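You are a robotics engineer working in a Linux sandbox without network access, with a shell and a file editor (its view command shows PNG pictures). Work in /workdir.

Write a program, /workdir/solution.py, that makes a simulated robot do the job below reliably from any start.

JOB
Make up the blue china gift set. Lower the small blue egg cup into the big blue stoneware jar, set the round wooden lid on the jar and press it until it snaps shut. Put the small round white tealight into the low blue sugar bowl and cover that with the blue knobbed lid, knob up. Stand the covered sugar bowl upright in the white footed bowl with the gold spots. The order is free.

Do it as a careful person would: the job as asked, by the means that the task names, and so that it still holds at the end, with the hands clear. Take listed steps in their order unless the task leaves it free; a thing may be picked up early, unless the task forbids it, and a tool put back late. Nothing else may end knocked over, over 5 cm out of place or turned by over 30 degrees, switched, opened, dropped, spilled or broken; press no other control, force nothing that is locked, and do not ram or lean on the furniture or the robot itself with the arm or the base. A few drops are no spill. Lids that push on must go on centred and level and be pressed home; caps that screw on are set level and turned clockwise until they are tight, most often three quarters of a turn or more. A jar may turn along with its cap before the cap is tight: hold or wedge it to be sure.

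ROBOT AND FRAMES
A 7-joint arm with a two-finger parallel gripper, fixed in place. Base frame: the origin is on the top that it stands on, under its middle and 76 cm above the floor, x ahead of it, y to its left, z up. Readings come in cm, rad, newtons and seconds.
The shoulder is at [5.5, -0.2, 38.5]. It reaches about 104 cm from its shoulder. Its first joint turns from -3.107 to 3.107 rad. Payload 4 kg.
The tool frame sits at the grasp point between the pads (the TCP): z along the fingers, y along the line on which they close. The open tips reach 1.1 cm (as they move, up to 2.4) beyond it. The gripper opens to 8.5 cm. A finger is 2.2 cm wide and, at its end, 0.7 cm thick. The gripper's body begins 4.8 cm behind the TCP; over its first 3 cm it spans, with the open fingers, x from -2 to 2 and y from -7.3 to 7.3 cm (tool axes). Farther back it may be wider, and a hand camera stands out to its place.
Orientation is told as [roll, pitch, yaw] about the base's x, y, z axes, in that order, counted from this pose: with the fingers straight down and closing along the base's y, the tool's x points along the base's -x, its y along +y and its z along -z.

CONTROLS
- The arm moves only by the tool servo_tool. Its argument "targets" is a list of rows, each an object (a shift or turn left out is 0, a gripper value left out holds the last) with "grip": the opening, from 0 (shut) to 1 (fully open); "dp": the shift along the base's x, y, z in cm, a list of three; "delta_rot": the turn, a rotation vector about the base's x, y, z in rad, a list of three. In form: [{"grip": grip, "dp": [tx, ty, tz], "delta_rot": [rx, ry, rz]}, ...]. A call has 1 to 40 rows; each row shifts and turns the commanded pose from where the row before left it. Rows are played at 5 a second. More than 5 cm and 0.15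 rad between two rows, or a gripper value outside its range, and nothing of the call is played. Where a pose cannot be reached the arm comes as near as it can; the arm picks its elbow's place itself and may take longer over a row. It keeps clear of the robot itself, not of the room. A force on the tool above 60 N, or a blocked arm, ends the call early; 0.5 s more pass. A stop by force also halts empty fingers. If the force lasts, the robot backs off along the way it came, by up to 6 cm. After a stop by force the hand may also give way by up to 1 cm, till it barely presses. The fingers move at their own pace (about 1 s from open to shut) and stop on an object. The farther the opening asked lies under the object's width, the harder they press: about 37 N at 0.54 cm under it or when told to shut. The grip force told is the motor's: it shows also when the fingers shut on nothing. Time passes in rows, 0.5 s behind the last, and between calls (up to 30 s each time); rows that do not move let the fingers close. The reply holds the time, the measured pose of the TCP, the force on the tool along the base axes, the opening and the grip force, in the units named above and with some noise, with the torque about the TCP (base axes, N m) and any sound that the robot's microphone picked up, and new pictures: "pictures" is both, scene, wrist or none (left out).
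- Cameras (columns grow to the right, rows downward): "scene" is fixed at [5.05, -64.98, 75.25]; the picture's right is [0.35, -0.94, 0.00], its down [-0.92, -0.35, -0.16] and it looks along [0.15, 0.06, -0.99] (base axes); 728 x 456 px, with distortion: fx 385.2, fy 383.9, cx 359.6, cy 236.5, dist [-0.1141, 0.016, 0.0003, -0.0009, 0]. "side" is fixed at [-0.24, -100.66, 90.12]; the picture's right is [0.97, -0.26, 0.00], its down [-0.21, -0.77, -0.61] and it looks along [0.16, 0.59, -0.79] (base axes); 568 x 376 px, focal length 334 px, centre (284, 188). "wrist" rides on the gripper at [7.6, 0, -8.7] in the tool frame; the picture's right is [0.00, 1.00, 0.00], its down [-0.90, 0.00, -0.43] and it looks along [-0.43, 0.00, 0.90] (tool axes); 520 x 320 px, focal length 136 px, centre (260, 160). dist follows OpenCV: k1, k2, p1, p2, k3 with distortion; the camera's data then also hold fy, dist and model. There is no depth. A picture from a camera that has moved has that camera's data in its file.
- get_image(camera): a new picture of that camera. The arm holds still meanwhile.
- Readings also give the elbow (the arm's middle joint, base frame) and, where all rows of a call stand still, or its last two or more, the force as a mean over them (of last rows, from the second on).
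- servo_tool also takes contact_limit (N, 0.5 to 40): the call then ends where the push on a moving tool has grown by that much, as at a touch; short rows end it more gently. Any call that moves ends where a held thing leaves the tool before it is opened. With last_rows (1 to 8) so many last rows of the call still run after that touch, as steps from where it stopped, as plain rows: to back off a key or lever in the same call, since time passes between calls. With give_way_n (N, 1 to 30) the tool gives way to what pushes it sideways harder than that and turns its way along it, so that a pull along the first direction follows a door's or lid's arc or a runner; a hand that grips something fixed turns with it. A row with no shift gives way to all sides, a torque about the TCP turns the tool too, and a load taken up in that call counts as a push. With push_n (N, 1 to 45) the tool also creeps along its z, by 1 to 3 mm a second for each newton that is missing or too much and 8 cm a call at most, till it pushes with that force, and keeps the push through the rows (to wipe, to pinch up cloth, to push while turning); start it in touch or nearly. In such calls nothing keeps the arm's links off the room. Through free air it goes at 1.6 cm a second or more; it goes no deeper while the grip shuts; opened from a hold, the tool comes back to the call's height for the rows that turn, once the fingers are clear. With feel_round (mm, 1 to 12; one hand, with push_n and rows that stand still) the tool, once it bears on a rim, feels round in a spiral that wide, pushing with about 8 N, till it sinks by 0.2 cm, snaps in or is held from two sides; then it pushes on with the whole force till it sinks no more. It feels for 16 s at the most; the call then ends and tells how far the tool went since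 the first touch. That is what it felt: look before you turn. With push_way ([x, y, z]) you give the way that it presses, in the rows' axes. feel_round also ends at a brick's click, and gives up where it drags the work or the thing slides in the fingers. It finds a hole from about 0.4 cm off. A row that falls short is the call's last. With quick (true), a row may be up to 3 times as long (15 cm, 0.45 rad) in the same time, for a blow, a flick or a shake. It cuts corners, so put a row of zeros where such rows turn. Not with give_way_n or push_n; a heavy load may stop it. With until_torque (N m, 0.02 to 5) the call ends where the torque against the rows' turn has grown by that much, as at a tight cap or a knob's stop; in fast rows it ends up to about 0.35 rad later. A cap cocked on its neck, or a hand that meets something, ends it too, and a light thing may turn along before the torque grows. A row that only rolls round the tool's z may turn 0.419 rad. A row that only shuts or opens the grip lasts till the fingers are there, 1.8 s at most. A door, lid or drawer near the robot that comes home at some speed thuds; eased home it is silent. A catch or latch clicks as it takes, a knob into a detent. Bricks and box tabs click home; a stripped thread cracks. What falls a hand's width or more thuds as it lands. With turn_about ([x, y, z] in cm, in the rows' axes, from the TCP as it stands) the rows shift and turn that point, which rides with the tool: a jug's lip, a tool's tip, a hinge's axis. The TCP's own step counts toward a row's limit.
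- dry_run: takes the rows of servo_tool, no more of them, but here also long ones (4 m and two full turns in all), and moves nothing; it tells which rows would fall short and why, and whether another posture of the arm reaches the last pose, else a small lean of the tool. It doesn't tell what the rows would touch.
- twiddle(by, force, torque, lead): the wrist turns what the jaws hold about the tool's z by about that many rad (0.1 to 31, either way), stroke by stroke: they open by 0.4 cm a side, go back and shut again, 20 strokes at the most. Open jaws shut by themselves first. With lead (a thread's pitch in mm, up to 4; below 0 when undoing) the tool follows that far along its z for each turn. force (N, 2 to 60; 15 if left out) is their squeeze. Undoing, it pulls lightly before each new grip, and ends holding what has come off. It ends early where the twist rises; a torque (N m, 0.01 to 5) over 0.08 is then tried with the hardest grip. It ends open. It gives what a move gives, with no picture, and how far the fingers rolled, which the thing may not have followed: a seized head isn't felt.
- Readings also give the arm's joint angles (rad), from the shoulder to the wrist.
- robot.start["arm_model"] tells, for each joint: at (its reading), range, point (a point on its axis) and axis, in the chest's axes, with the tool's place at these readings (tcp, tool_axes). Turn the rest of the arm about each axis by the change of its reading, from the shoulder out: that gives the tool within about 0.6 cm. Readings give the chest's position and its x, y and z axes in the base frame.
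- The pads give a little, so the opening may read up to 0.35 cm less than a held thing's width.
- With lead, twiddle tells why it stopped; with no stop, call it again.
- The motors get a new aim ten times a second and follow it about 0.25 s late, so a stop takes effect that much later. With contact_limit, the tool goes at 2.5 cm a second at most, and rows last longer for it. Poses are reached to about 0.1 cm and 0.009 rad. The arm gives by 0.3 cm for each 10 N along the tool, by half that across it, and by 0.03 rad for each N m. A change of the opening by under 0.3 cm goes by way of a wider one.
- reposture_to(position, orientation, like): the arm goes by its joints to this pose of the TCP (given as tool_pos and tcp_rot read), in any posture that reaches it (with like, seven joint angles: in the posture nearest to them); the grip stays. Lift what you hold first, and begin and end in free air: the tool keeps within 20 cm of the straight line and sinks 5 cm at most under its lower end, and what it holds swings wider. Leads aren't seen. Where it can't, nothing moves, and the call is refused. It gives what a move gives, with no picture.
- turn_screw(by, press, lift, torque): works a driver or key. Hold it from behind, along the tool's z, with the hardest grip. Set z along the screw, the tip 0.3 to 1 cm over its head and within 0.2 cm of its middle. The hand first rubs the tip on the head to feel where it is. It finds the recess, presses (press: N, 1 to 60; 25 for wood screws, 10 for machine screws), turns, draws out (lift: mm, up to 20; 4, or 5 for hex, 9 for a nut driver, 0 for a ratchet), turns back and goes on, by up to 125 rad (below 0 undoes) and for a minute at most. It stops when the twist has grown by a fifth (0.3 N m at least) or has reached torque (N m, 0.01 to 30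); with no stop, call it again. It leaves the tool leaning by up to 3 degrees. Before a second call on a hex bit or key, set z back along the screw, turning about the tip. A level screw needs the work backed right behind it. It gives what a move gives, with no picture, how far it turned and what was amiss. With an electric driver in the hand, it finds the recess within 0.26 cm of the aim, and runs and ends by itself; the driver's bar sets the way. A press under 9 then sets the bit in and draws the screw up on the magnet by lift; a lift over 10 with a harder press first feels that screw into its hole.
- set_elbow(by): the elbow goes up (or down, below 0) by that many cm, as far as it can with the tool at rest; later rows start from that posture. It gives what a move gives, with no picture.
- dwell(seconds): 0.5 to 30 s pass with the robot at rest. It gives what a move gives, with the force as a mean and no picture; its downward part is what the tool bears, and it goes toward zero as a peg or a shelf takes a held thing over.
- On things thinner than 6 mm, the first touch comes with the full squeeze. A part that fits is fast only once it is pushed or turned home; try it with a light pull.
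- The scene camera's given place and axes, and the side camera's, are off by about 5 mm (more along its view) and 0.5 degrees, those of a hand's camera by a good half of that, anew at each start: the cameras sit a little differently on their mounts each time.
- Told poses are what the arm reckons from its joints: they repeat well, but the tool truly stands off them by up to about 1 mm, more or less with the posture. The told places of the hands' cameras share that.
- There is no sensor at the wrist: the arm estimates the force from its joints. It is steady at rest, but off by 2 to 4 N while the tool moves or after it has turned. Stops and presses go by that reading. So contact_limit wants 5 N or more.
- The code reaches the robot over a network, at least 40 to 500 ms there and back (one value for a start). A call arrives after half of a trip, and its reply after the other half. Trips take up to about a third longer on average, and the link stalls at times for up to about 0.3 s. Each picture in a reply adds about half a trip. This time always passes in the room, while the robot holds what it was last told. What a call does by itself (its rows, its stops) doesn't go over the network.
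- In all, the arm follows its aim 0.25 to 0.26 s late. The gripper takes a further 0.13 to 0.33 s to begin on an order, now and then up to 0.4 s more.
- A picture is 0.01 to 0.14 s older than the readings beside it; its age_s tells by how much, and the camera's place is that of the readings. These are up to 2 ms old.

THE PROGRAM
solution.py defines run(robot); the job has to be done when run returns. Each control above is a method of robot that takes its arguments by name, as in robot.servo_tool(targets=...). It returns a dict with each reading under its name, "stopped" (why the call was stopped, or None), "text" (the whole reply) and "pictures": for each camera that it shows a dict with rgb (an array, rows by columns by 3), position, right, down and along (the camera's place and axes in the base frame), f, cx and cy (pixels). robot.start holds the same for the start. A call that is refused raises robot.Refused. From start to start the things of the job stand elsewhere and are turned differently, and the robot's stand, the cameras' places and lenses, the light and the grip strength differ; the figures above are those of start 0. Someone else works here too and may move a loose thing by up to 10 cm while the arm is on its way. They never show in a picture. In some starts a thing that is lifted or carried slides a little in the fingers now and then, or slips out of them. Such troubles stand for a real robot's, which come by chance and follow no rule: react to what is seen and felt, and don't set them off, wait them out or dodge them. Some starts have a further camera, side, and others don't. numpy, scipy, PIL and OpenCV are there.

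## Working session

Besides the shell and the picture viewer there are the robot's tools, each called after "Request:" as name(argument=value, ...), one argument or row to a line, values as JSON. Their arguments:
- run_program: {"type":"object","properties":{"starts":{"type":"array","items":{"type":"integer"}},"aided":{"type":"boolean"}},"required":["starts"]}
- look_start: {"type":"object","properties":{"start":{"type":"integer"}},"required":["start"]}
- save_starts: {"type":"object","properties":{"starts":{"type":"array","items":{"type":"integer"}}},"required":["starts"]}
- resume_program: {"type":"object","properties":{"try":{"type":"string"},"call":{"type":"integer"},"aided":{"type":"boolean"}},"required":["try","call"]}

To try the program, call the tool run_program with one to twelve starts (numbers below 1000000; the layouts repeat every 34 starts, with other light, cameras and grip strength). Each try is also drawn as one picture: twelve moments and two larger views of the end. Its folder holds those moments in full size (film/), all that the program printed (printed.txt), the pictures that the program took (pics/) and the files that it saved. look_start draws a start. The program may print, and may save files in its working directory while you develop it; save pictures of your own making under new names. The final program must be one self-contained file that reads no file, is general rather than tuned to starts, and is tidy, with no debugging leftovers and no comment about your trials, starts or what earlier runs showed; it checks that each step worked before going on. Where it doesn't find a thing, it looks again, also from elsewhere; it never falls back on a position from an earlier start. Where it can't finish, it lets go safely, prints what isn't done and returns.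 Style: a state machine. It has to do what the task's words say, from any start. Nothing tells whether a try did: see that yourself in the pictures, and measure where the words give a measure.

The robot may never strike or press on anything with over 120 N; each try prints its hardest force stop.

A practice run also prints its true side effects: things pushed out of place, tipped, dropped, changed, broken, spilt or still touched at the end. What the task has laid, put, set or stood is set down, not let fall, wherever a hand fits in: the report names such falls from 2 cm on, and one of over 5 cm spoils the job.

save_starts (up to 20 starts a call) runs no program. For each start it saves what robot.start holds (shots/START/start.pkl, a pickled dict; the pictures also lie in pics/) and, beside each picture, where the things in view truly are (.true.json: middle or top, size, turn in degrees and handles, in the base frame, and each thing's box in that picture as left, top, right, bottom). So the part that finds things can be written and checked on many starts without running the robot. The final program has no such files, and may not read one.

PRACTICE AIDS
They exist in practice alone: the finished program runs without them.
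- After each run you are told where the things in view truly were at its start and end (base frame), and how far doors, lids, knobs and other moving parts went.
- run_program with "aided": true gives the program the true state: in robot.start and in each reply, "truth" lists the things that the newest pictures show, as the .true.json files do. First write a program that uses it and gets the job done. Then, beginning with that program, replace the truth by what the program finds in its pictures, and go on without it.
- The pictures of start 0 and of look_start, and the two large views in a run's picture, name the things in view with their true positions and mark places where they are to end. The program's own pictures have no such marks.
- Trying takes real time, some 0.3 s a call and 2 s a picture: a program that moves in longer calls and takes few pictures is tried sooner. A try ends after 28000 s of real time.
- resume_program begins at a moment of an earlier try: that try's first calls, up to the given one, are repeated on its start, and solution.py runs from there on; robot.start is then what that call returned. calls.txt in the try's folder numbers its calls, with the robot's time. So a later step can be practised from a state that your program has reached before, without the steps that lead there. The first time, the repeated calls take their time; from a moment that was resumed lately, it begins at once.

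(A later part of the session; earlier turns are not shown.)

```bash
cd /workdir && cat src/e_room.py; cat lib3.py; cat t20.py
```

```text
# ---------------------------------------------------------------- the room

PLATE = np.array([(-9, -13), (12, 21)]), 10.5  # the robot's stand: corners and top of its plate
POST = np.array([-5.5, 16.5, 0])               # and the foot of its post
TALLEST = 17                                   # height taken for what could not be seen round
MOVED = 10                                     # how far someone may move a thing
# The merits from which a thing counts as seen: where it is expected, anywhere, and beyond doubt.
LIKELY, SURE, CERTAIN = 0.3, 0.4, 0.65


def disc(radius):
    x = np.arange(-int(radius), int(radius) + 1)
    return np.uint8(np.hypot(x[:, None], x) <= radius)


class Room:
    """What the cameras have shown: the things' poses, and a height map of all else."""

    HALF = 115  # the map has cells of 1 cm, this many to each side of the robot

    def __init__(self):
        cells = np.arange(-self.HALF, self.HALF + 1.0)
        self.ground = np.stack(np.meshgrid(cells, cells, [0.0], indexing="ij"), -1)[:, :, 0]
        self.poses = {}
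        self.clutter = np.full(self.ground.shape[:2], float(TALLEST))
        self.table = np.ones(self.clutter.shape, bool)
        self.work = norm(self.ground) < 105  # where the things may be
        self.handled = set()  # things that the hand has had, and that may so be in their holders
        self.unsure = set()   # things that were out of sight when the present carry began
        self.distance = None  # from the clutter, in space
        self.edge = None      # of the table: a point on it and the direction out over it

    def besides(self, *shapes):
        return {shape: pose for shape, pose in self.poses.items() if shape not in shapes}

    def seat(self, shape):
        holder, height = SEATS[shape]
        at, axis = self.poses[holder]
        return Pose(at + height * axis, axis)

    def lookup(self, chart, points):
        cells = np.clip(np.rint(points[..., :2]).astype(int) + self.HALF, 0, 2 * self.HALF)
        return chart[cells[..., 0], cells[..., 1]]

    def chart(self, views):
        """Carves the height map: space is free where bare table is seen through it."""
        bare, seen = np.zeros((2, TALLEST + 3, *self.clutter.shape))
        for view in views:
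            table = view.bare_table()
            for z in range(len(bare)):
                pixels = view.project(self.ground + UP * z)
                bare[z] += view.read(table, pixels)
                seen[z] += view.read(view.clear, pixels)
        free = bare >= np.maximum(1, 0.25 * seen)
        free = free[:-2] & free[1:-1] & free[2:]
        free[-1] = True
        heights = free.argmax(0).astype(float)
        for shape, pose in self.poses.items():
            middle, radius, _ = shape.column(pose)
            heights[norm((self.ground - middle) * FLAT) < radius + 1.2] = 0
        self.find_edge(ndimage.binary_opening(heights == 0, disc(3)), views)
        point, out = self.edge
        self.table = (self.ground - point) @ out < -1
        self.clutter = cv2.dilate(ndimage.grey_opening(heights * self.table, 4), disc(1))
        (x0, y0), (x1, y1) = PLATE[0] + self.HALF
        self.clutter[x0:x1 + 1, y0:y1 + 1] = PLATE[1]
        self.distance = ndimage.distance_transform_edt(
            np.arange(TALLEST + 6) >= self.clutter[..., None])
        along = np.cross(UP, out)
        spread = [pose.at @ along for pose in self.poses.values()]
        self.work &= (self.table & (self.ground @ along > min(spread) - 12)
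                      & (self.ground @ along < max(spread) + 12)
                      & (cv2.erode(self.clutter, disc(6)) < 2))

    def heights(self, margin, *without):
        """The height map with the things on it, all widened by the margin."""
        heights = cv2.dilate(self.clutter, disc(margin))
        for shape, pose in self.besides(*without).items():
            middle, radius, top = shape.column(pose)
            radius += margin + MOVED * (shape in self.unsure)
            under = norm((self.ground - middle) * FLAT) < radius
            heights[under] = np.maximum(heights[under], top)
        return heights

    def crowding(self, points, *without):
        """A cost for each set of points that grows as they come near anything."""
        cells = np.moveaxis(points + self.HALF * FLAT, -1, 0)
        near = ramp(ndimage.map_coordinates(self.distance, cells, order=1, mode="nearest"), 3, 0)
        gaps = [shape.clearance(pose, points) for shape, pose in self.besides(*without).items()]
        gaps.append(norm((points - POST) * FLAT) - 2.5)
        return (3 * (near ** 2).max(-1) + 20 * (near ** 2).mean(-1)
                + sum(2 * np.maximum(1.5 - gap.min(-1), 0) ** 2 for gap in gaps))

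    def route(self, start, goal, radius, reachable, *without):
        """A way over the table that keeps to low ground, as points about 1 cm apart."""
        inland = cv2.erode(np.uint8(self.table), disc(radius + 1))
        toll = (1 + 0.4 * self.heights(radius, *without) + 3 * (1 - inland)
                + 20 * ~(self.table & reachable)).ravel()
        side = len(self.ground)
        links = sparse.diags([(toll[k:] + toll[:-k]) * length for k, length in
                              ((1, 1), (side - 1, 1.41), (side, 1), (side + 1, 1.41))],
                             (1, side - 1, side, side + 1), format="csr")
        first, last = self.lookup(np.arange(side ** 2).reshape(side, side), np.array([start, goal]))
        _, onward = dijkstra(links, False, last, return_predecessors=True)
        cells = [first]
        while cells[-1] != last:
            cells.append(onward[cells[-1]])
        way = self.ground.reshape(-1, 3)[cells]
        way = ndimage.gaussian_filter1d(way, 2, axis=0, mode="nearest")
        return np.vstack([start * FLAT, way[1:-1], goal * FLAT])

    def way_out(self, shape):
        """The shift that takes a thing on the table from under the rims of its neighbours."""
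        middle, radius, _ = shape.column(self.poses[shape])
        way = np.zeros(3)
        for other, pose in self.besides(shape).items():
            away = (middle - other.middle(pose)) * FLAT
            if pose.at[2] == 0 and norm(away) > 0.7 * other.radius:
                way += unit(away) * max(radius + other.radius + 0.5 - norm(away), 0)
        return way

    def free_spot(self, near, radius, *without):
        """A place on the table, near by and in easy reach, with about that much room."""
        room = ndimage.distance_transform_edt(self.table & (self.heights(0, *without) < 0.5))
        cost = (norm(self.ground - near * FLAT) + 20 * np.maximum(radius - room, 0)
                + 2 * np.maximum(np.abs(norm(self.ground) - 55) - 18, 0))
        return self.ground.reshape(-1, 3)[cost.argmin()]

    def find_edge(self, bare, views):
        """Takes the longest straight border of the bare table near the things for its edge."""
        places = np.array([pose.at for pose in self.poses.values()]) * FLAT
        centre, most = places.mean(0), -np.inf
        cells = self.ground[bare & (norm(self.ground - centre) < 45)] - centre
        for out in compass(180):
            limits = ((places - centre) @ out).max() + np.arange(0.5, 25)
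            inner, at, outer = np.sort(cells @ out).searchsorted([limits - 4, limits, limits + 8])
            clean = at - inner - 2 * (outer - at)
            if clean.max() > most:
                most, self.edge = clean.max(), (centre + out * (limits[clean.argmax()] + 0.5), out)
        self.fit_edge(centre, [view for view in views if view.tool is not None], 30)

    def fit_edge(self, near, views, length):
        point, out = self.edge
        point = near * FLAT + out * ((point - near) @ out)
        for width in (3, 2, 1, 0.5):
            along = np.cross(UP, out)
            points = point + np.linspace(-length, length, 80)[:, None] * along
            found = [view.edges(points, np.tile(out, (80, 1)), width, self.poses) for view in views]
            points, normals, miss = map(np.concatenate, zip(*found))
            J = (normals @ out)[:, None] * np.vander((points - point) @ along, 2)
            slant, shift = robust_step(J, miss, np.zeros(2), np.array([0.05, 2]))
            point, out = point + shift * out, unit(out - slant * along)
        self.edge = point, out

    def confirm(self, shape, views):
        """Whether the thing is seen about where it was taken to be; if so, refines its pose."""
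        score, pose = best_fit(shape, self.poses[shape], views, self.besides(shape))
        seen = score > (LIKELY if norm(pose.at - self.poses[shape].at) < 0.7 else SURE)
        if seen and not self.belied(shape, pose, views):
            self.put(shape, pose)
            return True
        return False

    def in_view(self, shape, views, pose=None):
        """The largest share of the thing's outline that one of the views should show."""
        at, axis = pose or self.poses[shape]
        return max(view.match(shape, at[None], axis, 0.35, self.besides(shape))[1][0]
                   * (norm(at - view.eye) < 45) for view in views)

    def candidates(self, shape, views, near=None, tumbled=False):
        """Rough poses at which the views look like the thing, the likeliest first."""
        ground = self.ground[self.work if near is None else norm(self.ground - near * FLAT) < 15]
        axes, levels = [UP], [ground]
        if tumbled:
            axes = [UP * math.cos(tilt) + spoke * math.sin(tilt)
                    for tilt in np.linspace(0, math.pi, 9)
                    for spoke in compass(1 + int(15 * math.sin(tilt)))]
            raised = ground[self.lookup(self.heights(2, shape), ground) > 0]
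            levels += [raised + UP * z for z in (1.5, 3)]
        if shape in self.handled and SEATS[shape][0] in self.poses:
            levels.append(self.seat(shape).at + self.ground[norm(self.ground) < 3.5])
        places, found = np.vstack(levels), []
        for axis in axes:
            lowest = min(shape.surface(Pose(np.zeros(3), axis))[:, 2].min(), 0)
            middles = places + UP * (axis[2] * shape.waist - lowest)
            votes = sum(view.vote(shape, middles, axis) for view in views)
            middles = middles[(votes > 0) & self.vacant(shape, middles)]
            if len(middles):
                scores = coarse_match(shape, middles - axis * shape.waist, axis, views, {})
                found += [(scores[i], Pose(middles[i] - axis * shape.waist, axis))
                          for i in peaks(middles, scores, 2 if tumbled else 5)]
        return sorted(found, key=lambda f: -f[0])[:40]

    def search(self, shape, views, near=None, tumbled=False):
        """Whether the thing is seen, anywhere or near a place; if so, notes its pose."""
        best, found = SURE, None
        noted = [(0, self.poses[shape])] if shape in self.poses else []
        for any_way_up in (False, True)[:1 + tumbled]:
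            for _, pose in noted + self.candidates(shape, views, near, any_way_up):
                score, pose = best_fit(shape, pose, views, self.besides(shape))
                middle = shape.middle(pose)
                if pose.at[2] != 0:  # a free pose fits chance edges more easily
                    score *= 0.88 * ramp(self.in_view(shape, views, pose), 0.3, 0.8)
                if shape in self.handled and self.lookup(self.clutter, middle) > 0:
                    score *= 0.75
                if (score > best and self.vacant(shape, middle)
                        and not self.belied(shape, pose, views)):
                    best, found = score, pose
            if best > CERTAIN:
                break
        if found is None and shape is TEALIGHT and shape in self.handled and self.gleams(views):
            found = self.seat(shape)
        if found is not None:
            self.put(shape, found)
        return found is not None

    def gleams(self, views):
        """Whether the sugar bowl has a bright patch in it, as from a tealight on its edge."""
        if SUGAR_BOWL not in self.poses:
            return False
        bowl = self.poses[SUGAR_BOWL]
        mouth = SUGAR_BOWL.top(bowl) + 0.2 * self.ground[None, norm(self.ground) < 15]
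        steep = [view for view in views if unit(view.eye - bowl.at) @ bowl.axis > 0.85]
        shares = [[view.share(colour, view.project(mouth)).mean() for colour in ("white", "blue")]
                  for view in steep if view.sees(mouth, {}).mean() > 0.9]
        return sum(white > 0.04 and blue > 0.5 for white, blue in shares) >= 2

    def vacant(self, shape, middles):
        """For places of a thing's middle: whether no other of its colour is known to be there."""
        holder = SEATS[shape][0] if shape in self.handled else None
        return np.all([norm(middles - other.middle(pose)) > 0.9 * other.bound
                       for other, pose in self.besides(shape, holder).items()
                       if other.outside == shape.outside and other.radius >= shape.radius - 1], 0)

    def belied(self, shape, pose, views):
        """Whether the views still show what a lid would cover if it had that pose."""
        return any(norm((place.at - pose.at) * FLAT) < shape.radius - 1
                   and merit(content, place, views, self.besides(shape, content)) > SURE
                   for content, place in self.poses.items() if COVERS.get(content) is shape)

    def missing(self, shape, views):
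        """Whether the views should show the thing where it was taken to be, but don't."""
        return (self.in_view(shape, views) > 0.35
                and merit(shape, self.poses[shape], views, self.besides(shape)) < SURE / 3)

    def follow_up(self, views, *without):
        """Notes the new places of things that were moved on the table; gives those not seen."""
        close, unseen = [view for view in views if view.tool is not None], set()
        for shape, pose in self.besides(*without).items():
            about, others = pose.at + self.ground[norm(self.ground) < 1.5], self.besides(shape)
            matches = (coarse_match(shape, about, UP, [view], others) for view in views)
            if pose.at[2] == 0 and not (any(match.max() > 0.35 for match in matches)
                                        or self.search(shape, close, pose.at)):
                unseen.add(shape)
        return unseen

    def put(self, shape, pose):
        """Notes a thing's new pose; what is in it or on it goes along."""
        for rider in SEATS:
            if SEATS[rider][0] is shape and self.at_seat(rider):
                at, axis = self.poses[rider]
                self.put(rider, Pose(at + pose.at - self.poses[shape].at, axis))
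        self.poses[shape] = pose
        self.unsure.discard(shape)

    def at_seat(self, shape):
        """Whether the thing is in or on its holder at all, however askew."""
        holder = SEATS[shape][0]
        if shape not in self.poses or holder not in self.poses:
            return False
        off = shape.middle(self.poses[shape]) - shape.middle(self.seat(shape))
        return norm(off[:2]) < 0.8 * holder.mouth and abs(off[2]) < 2.5

    def misfit(self, shape):
        """How far a thing is off its seat: sideways, in height, and in tilt."""
        pose, seat = self.poses[shape], self.seat(shape)
        off = pose.at - seat.at
        return norm(np.cross(off, seat.axis)), off @ seat.axis, between(pose.axis, seat.axis)

    def stack(self, shape):
        """The thing and all that it rests in or on, the lowest first."""
        below = self.stack(SEATS[shape][0]) if shape in SEATS and self.at_seat(shape) else []
        return below + [shape]

# views from the pics/ folder of a clean run
from lib2 import *
import json
from PIL import Image
CA=np.column_stack([[0,1,0],unit(np.array([-.9,0,-.43])),unit(np.array([-.43,0,.9]))])
def pview(d,n,gap=1.3):
    j=json.load(open('%s/pics/%03d_wrist.json'%(d,n))); pic={k:np.array(v) if isinstance(v,list) else v for k,v in j.items()}
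    pic['rgb']=np.array(Image.open('%s/pics/%03d_wrist.png'%(d,n)).convert('RGB'))
    R=np.column_stack([pic[k] for k in('right','down','along')])@CA.T
    v=mkview('wrist',pic,pic['position']-R@[7.6,0,-8.7],R,gap); v.tag=str(n); return v
def prep(d):
    ns=sorted(int(f.split('/')[-1][:3]) for f in glob.glob(d+'/pics/*_wrist.png'))
    V=[pview(d,n,0) for n in [n for n in ns if n>0][:8]]; g=colour_gains(V)
    for v in V: v.balance(g)
    room=Room(); rough={s:p for s in THINGS if s.outside!='white' for sc,p in room.candidates(s,V)[:1] if sc>.3}
    m=calibrate(V,rough)
    for v in V: v.mount(m)
    for s in THINGS: room.search(s,V)
    def get(n,gap=1.3):
        v=pview(d,n,gap); v.balance(g); v.mount(m); return v
    return room,get
from lib3 import *
np.set_printoptions(precision=2,suppress=True)
room,get=prep('runs/025_start60'); room.handled={EGG_CUP}
views=[get(n) for n in (187,189,191)]; o={JAR:room.poses[JAR]}
ims=[];labs=[]
t=Pose(np.array([45.7,3.1,.4]),UP); m,p=best_fit(EGG_CUP,t,views,o); print(m,p)
for q in (t,p):
  for v in views:
    l,s=v.match(EGG_CUP,q.at[None],q.axis,.35,o)
    ims.append(zoom(v,EGG_CUP,q,330,o)); labs.append('%s l%.2f s%.2f m%.2f'%(v.tag,l[0],s[0],merit(EGG_CUP,q,[v],o)))
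mont(ims,3,'v/a.png',labs)
```

```bash
cd /workdir && sed -n 315,485p src/g_job.py
```

```text
        """Poses of the tool that put the held thing in its place, with their costs and rolls."""
        thing, room = self.thing, self.room
        holder, seat = SEATS[thing][0], room.seat(thing)
        spins = align(UP, seat.axis) @ SPINS
        if thing in LOWERED:
            R = np.concatenate([spins @ leaning(lean) for lean in LEANS[:11]])
            depth = LOWERED[thing] - tip_reach(grip.width)
            p = holder.top(room.poses[holder]) + depth * R[..., 2]
        else:
            R = spins @ align(held.axis, UP)
            p = seat.at - R @ held.at
        cost, roll = self.rate(p, R, grip.loose, thing, *room.stack(holder))
        coming = (seat.at - room.poses[thing].at) * FLAT
        cost += 1 - R[..., 0] @ coming / max(norm(coming), 10)  # the camera should see ahead
        if thing in LOWERED:
            cost += 10 * norm(R[..., 2] + seat.axis)
        return p, R, cost, roll

    def standings(self, held, grip, spot):
        """The same for standing it on a spot of the table, as nearly upright as the hand can."""
        level = align(held.axis, UP)
        excess = max(between(level[:, 2], -UP) - MOST_LEAN, 0)
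        about = level[:, 1] * math.copysign(1, np.cross(level[:, 2], -UP) @ level[:, 1])
        level = turn(about * excess) @ level
        lowest = (np.vstack([self.thing.surface(held), held.at]) @ level[2]).min()
        R = SPINS @ level
        p = (spot - R @ self.thing.middle(held)) * FLAT - lowest * UP
        p[:, 2] = np.maximum(p[:, 2], 0.2 - (hand_points(grip.width) @ level[2]).min())
        cost, roll = self.rate(p, R, grip.loose, self.thing)
        return p, R, cost + 12 * excess + 3 * (p[:, 2] + lowest), roll

    def best(self, p, R, cost, roll):
        """The cheapest of the rated poses, counting the turn from where the hand is."""
        cost = cost + 0.3 * np.abs(roll - self.arm.posture(self.arm.p, self.arm.R)[1])
        if not np.isfinite(cost.min()):
            raise Mishap("the place is out of reach")
        return p[cost.argmin()], R[cost.argmin()]

    def plan_grasp(self, fallen):
        """The grip and the pose of the tool that suit both taking the thing and putting it down."""
        thing, pose = self.thing, self.room.poses[self.thing]
        spot = self.room.free_spot(thing.middle(pose), thing.bound + 3, thing)
        roll_now = self.arm.posture(self.arm.p, self.arm.R)[1]
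        grips = RIGHTING_GRIPS[thing] if fallen else [GRIPS[thing]]
        leans = RIGHTING_LEANS if fallen else LEANS
        options = []
        for grip in grips:
            for lean, side in product(leans, {grip.offset, -grip.offset}):
                R = align(UP, pose.axis) @ SPINS @ leaning(lean)
                p = (pose.at + grip.height * pose.axis + side * R[..., 1]
                     - (tip_reach(grip.width) - grip.depth) * R[..., 2])
                tips = p[:, 2] + (R[:, 2] @ hand_points(grip.width).T).min(1)
                p[:, 2] += np.clip(0.3 - tips, 0, 0.7)
                cost, roll = self.rate(p, R, grip.wide, thing)
                cost += 0.1 * np.abs(roll - roll_now)
                if np.isfinite(cost.min()):
                    k = cost.argmin()
                    held = Pose((pose.at - p[k]) @ R[k], pose.axis @ R[k])
                    _, _, later, roll_later = (self.standings(held, grip, spot) if fallen
                                               else self.placings(held, grip))
                    cost += (later + 0.3 * np.abs(roll[:, None] - roll_later)).min(1)
                    options.append((cost.min(), grip, p[cost.argmin()], R[cost.argmin()]))
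        options = [option for option in options if np.isfinite(option[0])]
        if not options:
            raise Mishap(f"the {thing.name} is out of reach")
        return min(options, key=lambda option: option[0])[1:]

    def upright_hand(self, tips, line, gap, *without):
        """A pose with the fingertips at tips, pointing down, and the tool's x along a line."""
        R = np.array([turn(UP * bearing(way)) @ leaning(lean)
                      for way in (line, -line) for lean in LEANS])
        p = tips - tip_reach(gap) * R[..., 2]
        return self.best(p, R, *self.rate(p, R, gap, *without))

    def point_down(self):
        """Rises clear of everything and takes the plain posture with the tool downward."""
        arm = self.arm
        arm.follow([(arm.within_reach(arm.p * FLAT + max(arm.p[2], 29) * UP, arm.R), arm.R)], 2)
        out = (arm.p - arm.shoulder) * FLAT
        p = arm.shoulder * FLAT + unit(out) * np.clip(norm(out), 38, 58) + 30 * UP
        R = arm.axes(p, np.zeros(3))
        elbow_up = np.array([bearing(out), 0.5, 0, 1.5, 0, 1.1, 0])
        arm.reposture(p, R, arm.chain.solve(p, R, elbow_up)[0])

    # ------------------------------------------------------------ the states

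    def survey(self):
        room = self.room
        if self.visits[State.SURVEY] == 1:
            first = [self.view(*item) for item in self.robot.start["pictures"].items()]
            self.point_down()
        else:
            first = self.wide_sweep(50) + self.look_from_afar()
        hints = [room.candidates(shape, first)[:1] for shape in THINGS if shape is not TEALIGHT]
        places = [pose.at for hint in hints for score, pose in hint if score > 0.3]
        if len(places) < 2:
            return State.SURVEY
        ends = max(product(places, places), key=lambda e: norm(e[0] - e[1]) + 0.01 * norm(e[1]))
        views = self.sweep(np.linspace(*ends, 8), 23)
        self.gains = colour_gains(views)
        for view in views + first:
            if view.tool is not None:
                view.balance(self.gains)
        rough = {shape: pose for shape in THINGS if shape.outside != "white"
                 for score, pose in room.candidates(shape, views)[:1] if score > 0.3}
        if len(rough) < 2:
            return State.SURVEY
        self.mount = calibrate(views, rough)
        for view in views:
            view.mount(self.mount)
        if sum([room.search(shape, views) for shape in THINGS]) < 3:
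            return State.SURVEY
        room.chart(views + first + self.look_from_afar())
        return State.CHOOSE

    def choose(self):
        room = self.room
        self.visits.clear()
        order = list(STEPS)
        bowl = room.poses.get(SUGAR_BOWL)
        if bowl and (bowl.axis[2] < 0.98 or norm((bowl.at - self.arm.shoulder) * FLAT) > 75):
            order[:2] = SUGAR_BOWL, TEALIGHT
        first = {KNOB_LID: (TEALIGHT, SUGAR_BOWL), WOODEN_LID: (EGG_CUP,)}
        lost = {thing: not {thing, SEATS[thing][0]} <= set(room.poses) for thing in order}
        for thing in sorted(order, key=lost.get):
            ready = all(map(self.done, first.get(thing, ())))
            if ready and not self.done(thing) and self.tries[thing] < TRIES:
                self.thing = thing
                self.tries[thing] += 1
                return State.FIND if lost[thing] else self.begin()
        return State.FINISH

    def begin(self):
        if self.thing is not WOODEN_LID:
            return State.GRASP
        return State.CENTRE if self.room.at_seat(WOODEN_LID) else State.SLIDE

    def find(self):
        self.locate(SEATS[self.thing][0])
        self.locate(self.thing)
        return State.CHOOSE if self.done(self.thing) else self.begin()

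    def grasp(self):
        arm, room, thing = self.arm, self.room, self.thing
        before = room.poses[thing]
        fallen = before.axis[2] < 0.7
        self.grip, p, R = self.plan_grasp(fallen)
        self.travel(p - 9 * R[:, 2], R, gap=self.grip.wide)
        views = [self.look()]
        if before.at[2] == 0:
            there = room.confirm(thing, views) or room.search(thing, views, before.at)
        else:
            there = not room.missing(thing, views)
        if not there:
            self.locate(thing)
        shift = thing.middle(room.poses[thing]) - thing.middle(before)
        if norm(shift) > 0.7 or room.poses[thing].axis @ before.axis < 0.98:
            return State.GRASP
        if not there:
            self.travel(p - 9 * R[:, 2], R, gap=self.grip.wide)
        unseen = room.follow_up(views + self.look_from_afar(), thing)
        p = p + shift
        if (arm.creep(p, R, via=[p - 7 * R[:, 2]]) or 0) > 0.3:
            raise Mishap(f"the fingers met something on the way to the {thing.name}")
        arm.grip(0)
        self.take_hold(room.poses[thing])
        room.unsure = unseen
        self.fly([(arm.p + UP, R), (arm.p + room.way_out(thing) + 1.8 * UP, R)])
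        return State.STAND if fallen else State.CARRY

    def hover(self, p, R):
```

```bash
cd /workdir && sed -i 's/(187,189,191)/(302,304,306)/' t20.py && python t20.py && cat src/d_fit.py
```

```text
0.33809094915713733 Pose(at=array([45.68,  3.16,  0.35]), axis=array([0.02, 0.02, 1.  ]))

def robust_step(J, miss, moved, spread):
    """Least squares that disregards outliers; each unknown is held to 0 within its spread."""
    step = np.zeros(J.shape[1])
    for tolerance in (4, 2, 1, 0.7, 0.5, 0.5):
        weight = 1 / (1 + ((miss - J @ step) / tolerance) ** 2 / 2) ** 2
        step = np.linalg.solve(J.T * weight @ J + np.diag(spread ** -2.0),
                               J.T * weight @ miss - moved / spread ** 2)
    return step


STANDING = np.array([3, 3, 1e-3, 1e-4, 1e-4, 1e-4])  # leeway of a fit: shifts and turns
LOOSE = np.array([1, 1, 0.4, 0.15, 0.15, 0.15])
# By how many pixels an outline may be off: glare swells white things, and in the shade
# only the gleam on the egg cup's rim shows.
SWELL = {TEALIGHT: (0, 0.8), FOOTED_BOWL: (0, 0.8), EGG_CUP: (-0.8, 0.2)}


def fit(shape, pose, views, others, leeway=STANDING, width=1.0):
    """Draws a pose onto the edges in the views."""
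    moved = np.zeros(7)
    leeway = np.append(leeway, 1.5 if shape in SWELL else 0.05)
    for shrink in (1, 0.7, 0.5, 0.3, 0.2):
        found = [view.contours(shape, pose, width * shrink, others) for view in views]
        points, normals, miss = map(np.concatenate, zip(*found))
        middle = shape.middle(pose)
        J = np.column_stack([normals, np.cross(points - middle, normals), np.ones(len(miss))])
        step = robust_step(J, miss, moved, leeway)
        moved += step
        axis = turn(step[3:6]) @ pose.axis
        pose = Pose(middle + step[:3] - axis * shape.waist, axis)
    return pose


def calibrate(views, poses):
    """The mounting error of the wrist camera that makes its views of the things agree."""
    spread = np.array([0.4] * 3 + [0.007] * 3 + [3] * 2 * len(poses))
    moved = np.zeros(len(spread))
    for width in (1.0, 0.7, 0.5, 0.3, 0.3):
        now = {shape: Pose(pose.at + [*shift, 0], pose.axis)
               for (shape, pose), shift in zip(poses.items(), moved[6:].reshape(-1, 2))}
        blocks, misses = [], []
        for view in views:
            view.mount(moved[:6])
            for k, (shape, pose) in enumerate(now.items()):
                points, normals, miss = view.contours(shape, pose, width, now)
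                J = np.zeros((len(miss), len(spread)))
                J[:, :3] = -normals @ view.tool[1]
                J[:, 3:6] = -np.cross(points - view.eye, normals) @ view.tool[1]
                J[:, 6 + 2 * k:8 + 2 * k] = normals[:, :2]
                blocks.append(J)
                misses.append(miss)
        moved += robust_step(np.vstack(blocks), np.concatenate(misses), moved, spread)
    return moved[:6]


def coarse_match(shape, at, axis, views, others):
    """How like the thing the views are at each of many places, from 0 to 1."""
    total, weight = np.zeros(len(at)), np.full(len(at), 0.2)
    for view in views:
        likeness, seen = np.hstack([view.match(shape, part, axis, 0.8, others)
                                    for part in np.array_split(at, len(at) // 4000 + 1)])
        total += ramp(seen, 0.3, 0.9) * likeness
        weight += ramp(seen, 0.3, 0.9)
    return total / weight


def merit(shape, pose, views, others):
    """How well colours and edges of the views bear out the pose: about 1 at best."""
    total, weight = 0, 0.15
    for view in views:
        (likeness,), (seen,) = view.match(shape, pose.at[None], pose.axis, 0.35, others)
        if seen > 0.25:
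            _, normals, miss = view.contours(shape, pose, 0.5, others)
            swell = np.clip(np.median(np.append(miss, 0)), *SWELL.get(shape, (0, 0.2)))
            hits = np.exp(-(miss - swell) ** 2 / (0.4 + 0.01 * norm(normals) ** 2))
            support = hits.sum() / (len(hits) + 2)
            total += ramp(seen, 0.25, 0.8) * likeness * max(support - 0.1, 0) / 0.7
            weight += ramp(seen, 0.25, 0.8)
    return total / weight


def best_fit(shape, pose, views, others):
    """Merit and pose of the best fit near a pose. One that is off the table may also tilt."""
    if abs(pose.at[2]) < 0.01 and pose.axis[2] > 0.9999:
        fits = [Pose(fit(shape, pose, views, others).at * FLAT, UP)]
    else:
        shifts = np.vstack([np.zeros(3), np.eye(3), -np.eye(3)]) * 0.6
        fits = [fit(shape, Pose(pose.at + shift, pose.axis), views, others, LOOSE, 0.7)
                for shift in shifts]
    return max(((merit(shape, found, views, others), found) for found in fits), key=lambda f: f[0])


def peaks(at, scores, count):
    """The best few places that lie apart from one another."""
    scores = scores.copy()
    while count and scores.max(initial=0) > 0.1:
        best = scores.argmax()
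        yield best
        scores[norm(at - at[best]) < 3] = 0
        count -= 1
```

View /workdir/v/a.png

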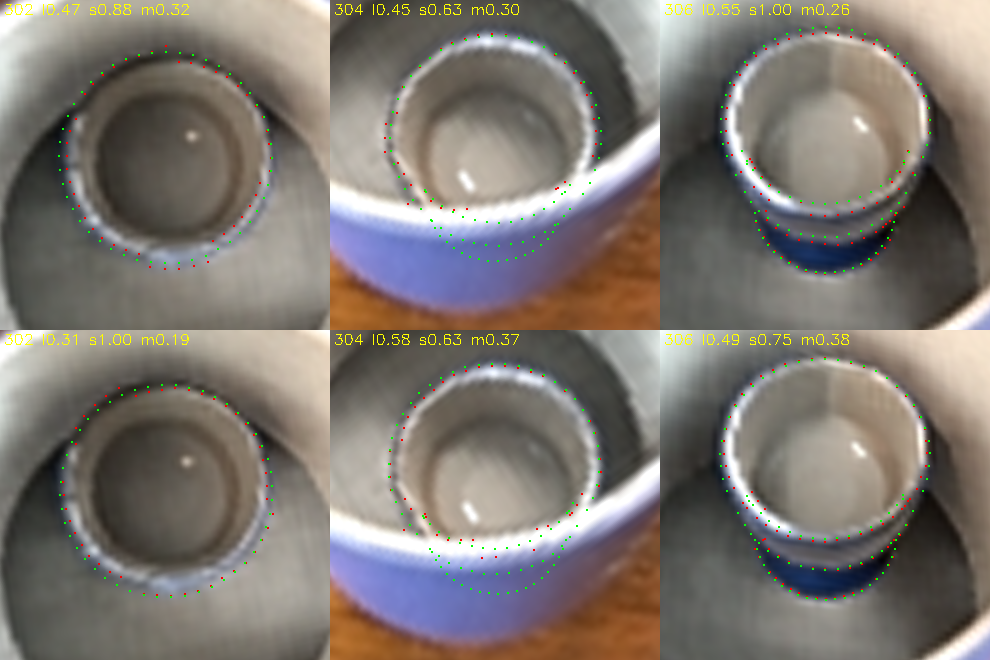

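```bash
cd /workdir && cat src/b_shapes.py src/c_view.py
```

```text
# ---------------------------------------------------------------- the things

class Shape:
    """A round thing, given by its section: (radius, height) from the foot round to the top."""

    GRAIN = 0.04

    def __init__(self, name, outside, inside, section):
        self.name, self.outside, self.inside = name, outside, inside
        self.section = np.array(section, float)
        self.radius, self.height = self.section.max(0)
        self.mouth = self.section[self.section[:, 1] > self.height - 0.3, 0].min()
        self.waist = (self.section[0, 1] + self.height) / 2
        self.bound = norm(self.section - [0, self.waist]).max()
        way = unit(np.diff(self.section, axis=0))
        self.normals = way[:, ::-1] * [1, -1]
        self.convex = (self.normals[:-1] * way[1:]).sum(1) < 0
        cells = np.rint(self.section / self.GRAIN).astype(np.int32)
        self.solid = cv2.fillPoly(np.zeros(cells.max(0)[::-1] + 2, np.uint8), [cells], 1)

    def middle(self, pose):
        return pose.at + pose.axis * self.waist

    def top(self, pose):
        return pose.at + pose.axis * self.height

    def surface(self, pose):
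        spokes = compass(24) @ align(UP, pose.axis).T
        return np.vstack([pose.at + r * spokes + z * pose.axis for r, z in self.section])

    def column(self, pose):
        """Middle, radius and top of the upright cylinder that holds the thing."""
        middle, points = self.middle(pose), self.surface(pose)
        return middle, norm((points - middle) * FLAT).max(), points[:, 2].max()

    def clearance(self, pose, points):
        """About how far the points are from the thing, counting the room under its rim."""
        middle, surface = self.middle(pose), self.surface(pose)
        surface = surface[surface[:, 2].argsort()]
        girth = np.maximum.accumulate(norm((surface - middle) * FLAT))
        girth = np.interp(points[..., 2] + 1.5, surface[:, 2], girth)
        return np.maximum(norm((points - middle) * FLAT) - girth, points[..., 2] - surface[-1, 2])

    def hides(self, pose, eye, points):
        """Which of the points the thing hides from the eye."""
        rays = unit(eye - points)
        if norm(np.cross(self.middle(pose) - points, rays)).min() > self.bound:
            return np.zeros(len(points), bool)
        nearest = ((self.middle(pose) - points) * rays).sum(1)
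        steps = np.maximum(nearest[:, None] + np.arange(-self.bound, self.bound, 0.2), 0.2)
        probes = (points - pose.at)[:, None] + steps[..., None] * rays[:, None]
        z = probes @ pose.axis
        r = norm(probes - z[..., None] * pose.axis)
        return ndimage.map_coordinates(self.solid, np.array([z, r]) / self.GRAIN, order=0).any(1)

    def outline(self, pose, eye):
        """Points on the contours that the eye sees, and their outward normals."""
        R = align(UP, pose.axis)
        e = (eye - pose.at) @ R
        spokes = compass(48)
        nr, nz = self.normals.T
        lean = nz * (e[2] - self.section[:-1, 1]) - nr * self.section[:-1, 0]
        facing = np.outer(spokes @ e, nr) + lean > 0
        spaced = (np.arange(48)[:, None] % 3 == 0) | (self.section[1:-1, 0] > 1.5)
        i, j = np.nonzero((facing[:, 1:] != facing[:, :-1]) & self.convex & spaced)
        points = spokes[i] * self.section[j + 1, :1] + UP * self.section[j + 1, 1:]
        normals = unit(np.cross(np.cross(UP, spokes[i]), e - points))
        normals[facing[i, j]] *= -1
        for k in np.flatnonzero(np.abs(lean) < np.abs(nr) * norm(e[:2])):
            a, b = self.section[k:k + 2]
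            for side in (-1, 1):
                spoke = toward(bearing(e) + side * math.acos(-lean[k] / nr[k] / norm(e[:2])))
                length = norm(np.cross((b - a) @ [spoke, UP], unit(e - a @ [spoke, UP])))
                along = np.linspace(a, b, round(length / 0.6) + 2)[1:-1]
                points = np.vstack([points, along @ [spoke, UP]])
                normals = np.vstack([normals] + [nr[k] * spoke + nz[k] * UP] * len(along))
        points, normals = pose.at + points @ R.T, normals @ R.T
        seen = ~self.hides(pose, eye, points + 0.1 * normals)
        return points[seen], normals[seen]


EGG_CUP = Shape("egg cup", "blue", "grey", [
    (0, 0), (2.08, 0), (2.07, 0.28), (1.0, 1.2), (1.0, 2.0), (1.9, 2.9), (2.35, 4.2), (2.51, 6.1),
    (2.4, 6.2), (2.22, 6.17), (2.14, 6.1), (2.0, 4.2), (1.4, 3.2), (0, 2.8)])
JAR = Shape("jar", "blue", "grey", [
    (0, 0), (5.25, 0), (5.54, 0.33), (5.54, 12.03), (5.42, 12.24), (5.14, 12.17), (4.98, 11.98),
    (4.95, 0.4), (0, 0.4)])
WOODEN_LID = Shape("wooden lid", "wood", "wood", [
    (0, 0), (4.8, 0), (4.8, 0.85), (5.7, 0.9), (5.72, 2.53), (5.59, 2.68), (0, 2.7)])
# The tealight's tin mirrors what is round it, so only its white top is modelled.
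TEALIGHT = Shape("tealight", "white", "white", [(0, 1.42), (1.88, 1.42), (1.88, 1.5), (0, 1.5)])
SUGAR_BOWL = Shape("sugar bowl", "blue", "blue or white", [
    (0, 0), (2.79, 0), (2.8, 0.6), (3.63, 1.28), (4.3, 2.5), (4.46, 3.6), (4.26, 4.8), (3.9, 6.0),
    (3.94, 6.38), (3.81, 6.53), (3.56, 6.5), (3.48, 6.3), (3.9, 4.8), (4.0, 3.6), (3.4, 1.6),
    (2.3, 0.75), (0, 0.75)])
KNOB_LID = Shape("knobbed lid", "blue", "blue", [
    (0, 0), (3.22, 0), (3.2, 0.65), (3.81, 0.64), (3.92, 0.87), (3.8, 1.04), (2.2, 1.7), (0.6, 2.0),
    (0.6, 2.3), (0.93, 2.84), (0.85, 3.32), (0.54, 3.58), (0, 3.6)])
FOOTED_BOWL = Shape("footed bowl", "white", "spotted", [
    (0, 0), (2.8, 0), (2.0, 1.8), (3.8, 2.9), (5.5, 4.7), (6.6, 6.58), (6.43, 6.8), (6.22, 6.73),
    (5.1, 4.8), (3.5, 3.4), (0, 2.5)])
THINGS = (JAR, FOOTED_BOWL, SUGAR_BOWL, WOODEN_LID, KNOB_LID, EGG_CUP, TEALIGHT)

# Where each thing belongs: its holder, and the height of its foot over the holder's.
SEATS = {TEALIGHT: (SUGAR_BOWL, 0.75), SUGAR_BOWL: (FOOTED_BOWL, 3.05),
         KNOB_LID: (SUGAR_BOWL, 5.85), EGG_CUP: (JAR, 0.4), WOODEN_LID: (JAR, 11.35)}
COVERS = {TEALIGHT: KNOB_LID, EGG_CUP: WOODEN_LID}

# A grip closes on a point (offset from the thing's axis, height over its foot) that lies depth
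# behind the fingertips. Then the openings: on the thing, to come up to it, and to let it go.
Grip = namedtuple("Grip", "offset height depth width wide loose")
GRIPS = {TEALIGHT: Grip(0, 1.0, 0.6, 3.8, 5.2, 4.25),
         SUGAR_BOWL: Grip(3.72, 5.8, 0.9, 0.65, 2.8, 2.2),
         KNOB_LID: Grip(0, 2.95, 0.8, 1.95, 3.4, 2.8),
         EGG_CUP: Grip(2.15, 5.4, 0.85, 0.65, 2.0, 1.3)}
# Grips across a thing that has fallen over, to stand it up again.
RIGHTING_GRIPS = {TEALIGHT: [Grip(0, 0.75, 0.8, 3.8, 5.5, 5.0)],
                  SUGAR_BOWL: [Grip(0, 6.6, 0.7, 7.8, 8.5, 8.5), Grip(0, 0.2, 0.6, 5.6, 8.0, 8.0)],
                  KNOB_LID: [Grip(0, 0.87, 0.6, 7.8, 8.5, 8.5)],
                  EGG_CUP: [Grip(0, 4.6, 1.0, 4.8, 7.0, 6.0), Grip(0, 0.2, 0.8, 4.2, 6.0, 6.0)]}


# ---------------------------------------------------------------- pictures

TINT = np.array([[1, 0, -1], [1, -1, 0], [0, 0.7, 0]]).T  # RGB to two hues and a brightness
TABLE_COLOUR = np.array([116, 70, 40.5])
NEUTRAL = np.ones(3)


def hand_hulls(gap):
    """Convex parts, in tool axes, that cover the gripper as its own camera sees it."""
    t, g = tip_reach(gap), gap / 2
    finger = [(1.1, g, t), (1.1, g + 0.75, t), (0.8, g + 1.4, t - 1.2), (1.1, g, t - 3.8),
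              (1.1, g + 1.4, t - 3.8)]
    links = [(1.9, g, t - 3.9), (1.4, g + 3, t - 4.4), (1.4, 6.9, t - 8.6 - 0.15 * g),
             (1.4, 6.9, t - 11), (1.9, 0, -6.5), (1.9, 0, -10)]
    palm = [(2, 0, -4.8), (2, 1.5, -4.8), (3.8, 0, -9), (3, 3, -9)]
    return [np.vstack([np.multiply(part, [front, side, 1]) for front in (-1, 1)])
            for part in (finger, links, palm) for side in (-1, 1)]


def colour_gains(views):
    """The gains that give the table its usual colour in some views of one camera."""
    table = [view.rgb[(view.classes["table"] > 200) & (view.clear > 0)] for view in views]
    seen = np.median(np.vstack([*table, TABLE_COLOUR]), 0)
    return np.clip((TABLE_COLOUR + 8) / (seen + 8), 0.6, 2.4)


def colour_classes(rgb, gains):
    """How well each pixel fits each of the colours that matter, from 0 to 255."""
    raw = cv2.GaussianBlur(rgb.astype(np.float32), (0, 0), 0.6) + 8
    glare = 0.8 * ramp(raw[..., 2], 250, 260) * ramp(raw[..., 0] / raw[..., 2], 1, 0.94)
    burnt = 0.85 * ramp(np.minimum(raw[..., 0], raw[..., 1]), 250, 258)
    red, green, blue = cv2.split(np.float32(np.minimum(raw * gains, 263 * gains.min())))
    warmth, redness = np.log(red / blue), np.log(red / green)
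    bluish, cool = np.maximum(ramp(warmth, -0.1, -0.25), glare), ramp(warmth, 0.55, 0.38)
    not_blue, warm = ramp(warmth, -0.3, -0.15), np.maximum(ramp(warmth, 0.1, 0.22), burnt)
    classes = {
        "blue": bluish,
        "grey": cool * not_blue * ramp(green, 10, 60),
        "white": cool * not_blue * ramp(green, 85, 135),
        "blue or white": np.maximum(bluish, cool * ramp(green, 50, 100)),
        "spotted": not_blue * ramp(green, 70, 120),
        "wood": ramp(redness, 0.37, 0.28) * warm * ramp(green, 55, 105),
        "table": ramp(redness, 0.2, 0.28) * ramp(warmth, 0.45, 0.65),
    }
    return {name: np.uint8(255 * share) for name, share in classes.items()}


def hopeful_mean(shares, weights):
    """Weighted means of rows of shares; near 1 where there is nothing to go by."""
    return ((shares * weights).sum(1) + 0.4) / (weights.sum(1) + 0.4)


class View:
    """One picture with its camera. A wrist picture also has the pose of the tool."""

    def __init__(self, picture, tool=None, gains=NEUTRAL):
        self.picture, self.tool = picture, tool
        self.rgb = np.ascontiguousarray(picture["rgb"])
        self.clear = np.pad(np.ones(np.subtract(self.rgb.shape[:2], 4), np.uint8), 2)
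        self.balance(gains)
        self.mount(np.zeros(6))

    def balance(self, gains):
        self.classes = colour_classes(self.rgb, gains)

    def mount(self, error):
        """Corrects the told place of the camera by a shift and a turn in tool axes."""
        R = np.eye(3) if self.tool is None else self.tool[1]
        told = np.column_stack([self.picture[k] for k in ("right", "down", "along")])
        self.eye = self.picture["position"] + R @ error[:3]
        self.axes = turn(R @ error[3:]) @ told

    def project(self, points):
        x, y, z = np.moveaxis((points - self.eye) @ self.axes, -1, 0)
        x, y = x / np.maximum(z, 0.01), y / np.maximum(z, 0.01)
        lens = self.picture
        if lens.get("dist") is not None:
            k1, k2, p1, p2, k3 = lens["dist"]
            rr = np.minimum(x * x + y * y, 2.5)
            gain = np.polyval([k3, k2, k1, 1], rr) + np.clip(2 * (p1 * y + p2 * x), -0.1, 0.1)
            x, y = x * gain + p2 * rr, y * gain + p1 * rr
        u, v = lens["cx"] + lens["f"] * x, lens["cy"] + lens.get("fy", lens["f"]) * y
        return np.clip(np.stack([u, v], -1) - 0.5, -9999, 9999).astype(np.float32)

    def read(self, image, pixels):
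        return cv2.remap(image, pixels, None, cv2.INTER_LINEAR)

    def share(self, colour, pixels):
        return self.read(self.classes[colour], pixels) / 255

    def cover(self, points, margin=3):
        """Marks what lies behind a convex body as not seen."""
        hull = cv2.convexHull(np.rint(self.project(points)).astype(np.int32))
        cv2.fillConvexPoly(self.clear, hull, 0)
        cv2.polylines(self.clear, [hull], True, 0, 2 * margin)

    def bare_table(self):
        """The pixels that show the table's top: its colour, and no rougher than its grain."""
        square = np.ones((3, 3), np.uint8)
        shade = np.log(cv2.GaussianBlur(self.rgb[..., 1].astype(np.float32), (0, 0), 0.7) + 25)
        brown = cv2.erode(np.float32(self.classes["table"] > 60) * self.clear, square)
        core = cv2.erode(brown, square)
        if not core.any():
            return np.uint8(core)
        steps = cv2.morphologyEx(shade, cv2.MORPH_GRADIENT, square) * core
        rough = cv2.blur(steps, (9, 9)) / (cv2.blur(core, (9, 9)) + 1e-6)
        bare = np.uint8(brown * (rough < 2 * np.percentile(rough[core > 0], 40)))
        bare = cv2.morphologyEx(bare, cv2.MORPH_OPEN, square, iterations=2)
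        _, patches, sizes, _ = cv2.connectedComponentsWithStats(bare)
        return bare * (sizes[:, cv2.CC_STAT_AREA] > 300)[patches]

    def sees(self, points, others):
        """Which of the points are in the picture and not behind the hand or one of the others."""
        seen = self.read(self.clear, self.project(points)) > 0
        for other, pose in others.items():
            seen &= ~other.hides(pose, self.eye, points.reshape(-1, 3)).reshape(seen.shape)
        return seen

    def vote(self, shape, middles, axis):
        """For places of a thing's middle: above 0 where its colours show, below where others do."""
        pixels = np.rint(self.project(middles)).astype(int)
        u, v = np.clip(pixels, 0, np.subtract(self.clear.shape[::-1], 1)).T
        colours = (shape.outside, shape.inside) if axis[2] > 0.8 else (shape.outside,)
        share = np.max([self.classes[colour][v, u] for colour in colours], 0) / 255
        return (share - 0.4) * self.clear[v, u] / norm(middles - self.eye)

    def match(self, shape, at, axis, slack, others):
        """For many places of a thing: how like it the picture is there, and how much is in view."""
        middle = at + axis * shape.waist
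        distance = norm(middle - self.eye)[:, None, None]
        ray = unit(middle - self.eye)
        across = unit(np.cross(ray, [0.6, 0.8, 0.01]))
        spokes = compass(16)[:, :2] @ np.stack([across, np.cross(ray, across)], 1)
        outward = unit(spokes - ray[:, None] * shape.radius / distance)
        upward = outward @ axis
        sideways = outward - upward[..., None] * axis
        extent = np.stack([norm(sideways), upward], -1) @ shape.section.T
        r, z = np.moveaxis(shape.section[extent.argmax(-1)], -1, 0)[..., None]
        edge = at[:, None] + r * unit(sideways) + z * axis
        step = outward * np.maximum(slack, 1.5 * distance / self.picture["f"])
        mouth = (at + axis * shape.height)[:, None]
        mouth = mouth + compass(16) @ align(UP, axis).T * max(0.7 * shape.mouth, 0.3 * shape.radius)
        rings = edge - step, edge + 1.3 * step, (edge + middle[:, None]) / 2, mouth
        seen = [self.sees(ring, others) + 1e-6 for ring in rings]
        smaller = {other: pose for other, pose in others.items() if other.radius < shape.radius}
        alike = {other: pose for other, pose in others.items() if other.outside == shape.outside}
        seen[2] *= self.sees(rings[2] + shape.bound * unit(rings[2] - self.eye), smaller)
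        blending = ~self.sees(rings[1] + 15 * unit(rings[1] - self.eye), alike)
        rings = [self.project(ring) for ring in rings]
        own = [self.share(shape.outside, ring) for ring in rings]
        lining = [self.share(shape.inside, ring) for ring in rings]
        steepness = -ray @ axis
        inner, _, body, _ = np.maximum(own, lining * ramp(steepness, 0, 0.5)[:, None])
        tints = [np.log(self.read(self.rgb, ring) + 12.0) @ TINT for ring in rings[:2]]
        contrast = ramp(norm(tints[0] - tints[1]), 0.08, 0.35)
        wall = (z[..., 0] < 0.8 * shape.height) | (axis[2] < 0.8)
        glancing = wall * ramp(steepness, 0.65, 0.9)[:, None]  # there the glaze mirrors the table
        both = seen[0] * seen[1]
        trust = both * (1 - 0.8 * glancing) * (1 - 0.9 * blending)
        likeness = np.average(inner * contrast * (1 - 0.8 * own[1]), 1, trust) ** 1.3
        likeness *= hopeful_mean(body, seen[2])
        likeness *= 1 - 0.8 * ramp(steepness, 0.2, 0.5) * (1 - hopeful_mean(lining[3], seen[3]))
        likeness *= ramp(hopeful_mean(own[0], wall * trust), -0.15, 0.4)
        return likeness, both.mean(1)

    def edges(self, points, normals, width, others):
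        """Seeks edges within width of the points of a contour.

        Gives the points that have one, their normals scaled to pixels per cm,
        and how many pixels outside of them the edge lies."""
        seen = self.sees((points + 0.2 * normals)[None], others)[0]
        if not seen.any():
            return points[seen], normals[seen], np.zeros(0)
        points, normals = points[seen], normals[seen]
        pixels = self.project(points)
        tangents = np.cross(normals, unit(points - self.eye))
        along = unit(self.project(points + 0.1 * tangents) - pixels)
        across = along[:, ::-1] * [1, -1]
        scale = 10 * ((self.project(points + 0.1 * normals) - pixels) * across).sum(1)[:, None]
        across, scale = across * np.sign(scale), np.abs(scale)
        span = np.clip(width * scale, 1.5, 20)
        offsets = np.arange(-int(4 * span.max()) - 6, int(4 * span.max()) + 7) / 3
        probes = pixels[:, None] + offsets[:, None] * across[:, None]
        colours = np.mean([self.read(self.rgb, np.float32(probes + shift * along[:, None]))
                           for shift in (-1, 0, 1)], 0)
        slope = norm(ndimage.gaussian_filter1d(colours @ TINT, 2.0, axis=1, order=1))
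        before, here, after = slope[:, :-2], slope[:, 1:-1], slope[:, 2:]
        merit = here * (here > before) * (here >= after) * np.exp(-(offsets[1:-1] / span) ** 4)
        best = np.arange(len(points)), merit.argmax(1)
        bend = np.maximum(2 * here - before - after, 1e-6)
        found = (offsets[1:-1] + (after - before) / bend / 6)[best]
        sharp = merit[best] > 0.6
        return points[sharp], (normals * scale)[sharp], found[sharp]

    def contours(self, shape, pose, width, others):
        return self.edges(*shape.outline(pose, self.eye), width, others)
```

```bash
cd /workdir && cat lib2.py; cat t9.py; ls runs | tr '\n' ' '; grep -n "CHECK\|egg" runs/024_start40/log.txt | head -40
```

```text
from lib import *
def load2(d,wrist=True):
    out=[]; m=pickle.load(open(d+'/mount.pkl','rb'))
    for tag,cam,pic,p,R,tr,gap in pickle.load(open(d+'/log.pkl','rb')):
        if wrist and cam!='wrist': continue
        v=mkview(cam,pic,p,R,gap); v.tag,v.cam,v.gap=tag,cam,gap; v.T={}; v.tilt={}
        if cam=='wrist': v.mount(m)
        for t in tr or []:
            sh=TN[t['name']]; h=t['size'][2]; z=t['centre'][2]-h/2
            v.T[sh]=Pose(np.array([*t['centre'][:2],z if z>.12 else 0]),UP); v.tilt[sh]=t['tilt']
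        out.append(v)
    g=colour_gains([v for v in out if v.cam=='wrist'][1:9])
    for v in out: v.balance(g if v.cam=='wrist' else colour_gains([v]))
    return out
def bytag(V): return {int(v.tag):v for v in V}
# replays the confirm/missing situations of aided runs: merit and error; and false hypotheses
from lib2 import *
import re,sys,collections
NM={s.name:s for s in THINGS}; S=collections.defaultdict(list)
for d in sorted(sum([glob.glob(a) for a in sys.argv[1:]],[])):
    V=bytag(load2(d)); pics=[]; state=None
    for l in open(d+'/log.txt'):
        m=re.match(r'== (\w+) (.*) cpu',l)
        if m: state,thing=m.groups(); pics=[]
        m=re.match(r'   pic (\d+) wrist',l)
        if m: pics.append(V[int(m.group(1))])
        m=re.match(r'   (confirm|missing) \w+ merit (\S+) view \S+ ([a-z ]+) \[',l)
        if not m: continue
        sh=NM[m.group(3)]; vs=pics[-3:] if state in('CHECK','CENTRE') else pics[-1:]; T=vs[-1].T
        if sh not in T: continue
        o={k:p for k,p in T.items() if k is not sh}
        s,pose=best_fit(sh,Pose(T[sh].at+[.2,-.2,0],UP),vs,o)
        S[state,thing,m.group(1),sh.name,len(pics) if state=='CARRY' else 0].append((s,norm((sh.middle(pose)-sh.middle(T[sh]))[:2])))
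        for r,(h,z) in SEATS.items():
            if h is sh and m.group(1)=='confirm' and r in T and norm(T[r].at[:2]-T[h].at[:2])>5:
                S['FALSE',state,thing,r.name,len(vs)].append((best_fit(r,Pose(T[h].at+z*UP,UP),vs,{k:p for k,p in T.items() if k is not r})[0],0))
for k in sorted(S):
    a=np.array(S[k]); print(k,len(a),'merit %.2f %.2f %.2f'%tuple(np.percentile(a[:,0],[0,50,100])),'err %.2f %.2f'%tuple(np.percentile(a[:,1],[50,100])))
003_start0 004_start0 005_start0 006_start0 007_start0 008_start0 009_start0 010_start0 011_start1 011_start16 011_start2 011_start27 011_start28 011_start4 011_start7 011_start9 012_start14 012_start22 012_start27 012_start3 012_start30 012_start5 013_start0 014_start0 015_start0 015_start1 015_start27 015_start3 016_start1 016_start3 016_start5 017_start1 017_start3 017_start7 018_start10 018_start11 018_start12 018_start2 018_start4 018_start5 018_start6 018_start7 018_start8 018_start9 019_start13 019_start14 019_start15 019_start16 019_start17 019_start18 019_start19 019_start20 019_start21 019_start22 020_start16 020_start18 020_start21 020_start23 020_start24 020_start25 020_start26 020_start29 020_start31 020_start32 020_start33 021_start0 021_start1 021_start10 021_start14 021_start3 021_start7 022_start0 022_start1 022_start10 022_start14 022_start3 022_start7 023_start0 023_start1 023_start3 023_start5 024_start40 024_start41 024_start42 024_start43 024_start44 024_start45 024_start46 024_start47 024_start48 024_start49 025_start50 025_start51 025_start52 025_start53 025_start54 025_start55 025_start56 025_start57 025_start58 025_start59 025_start60 025_start61 026_start55 026_start60 25:   search True merit 0.75 view 1.00 egg cup [14.04 24.31  3.1 ] tilt 0.0 | err [-0.26  0.11  0.  ] true tilt 0
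51:== CHECK tealight cpu 23
84:== CHECK sugar bowl cpu 24
118:== CHECK knobbed lid cpu 26
125:   follow_up unseen ['jar', 'wooden lid', 'egg cup'] stale []
129:== GRASP egg cup cpu 27
133:   confirm True merit 0.70 view 0.94 egg cup [14.16 24.28  3.1 ] tilt 0.0 | err [-0.14  0.08  0.  ] true tilt 0
140:== CARRY egg cup cpu 28
144:== SET_DOWN egg cup cpu 28
150:== CHECK egg cup cpu 28
159:   confirm True merit 0.48 view 1.00 egg cup [46.29  2.09  3.55] tilt 1.6 | err [-0.01  0.09  0.05] true tilt 0
161:== CHOOSE egg cup cpu 29
236:== CHECK wooden lid cpu 31
```

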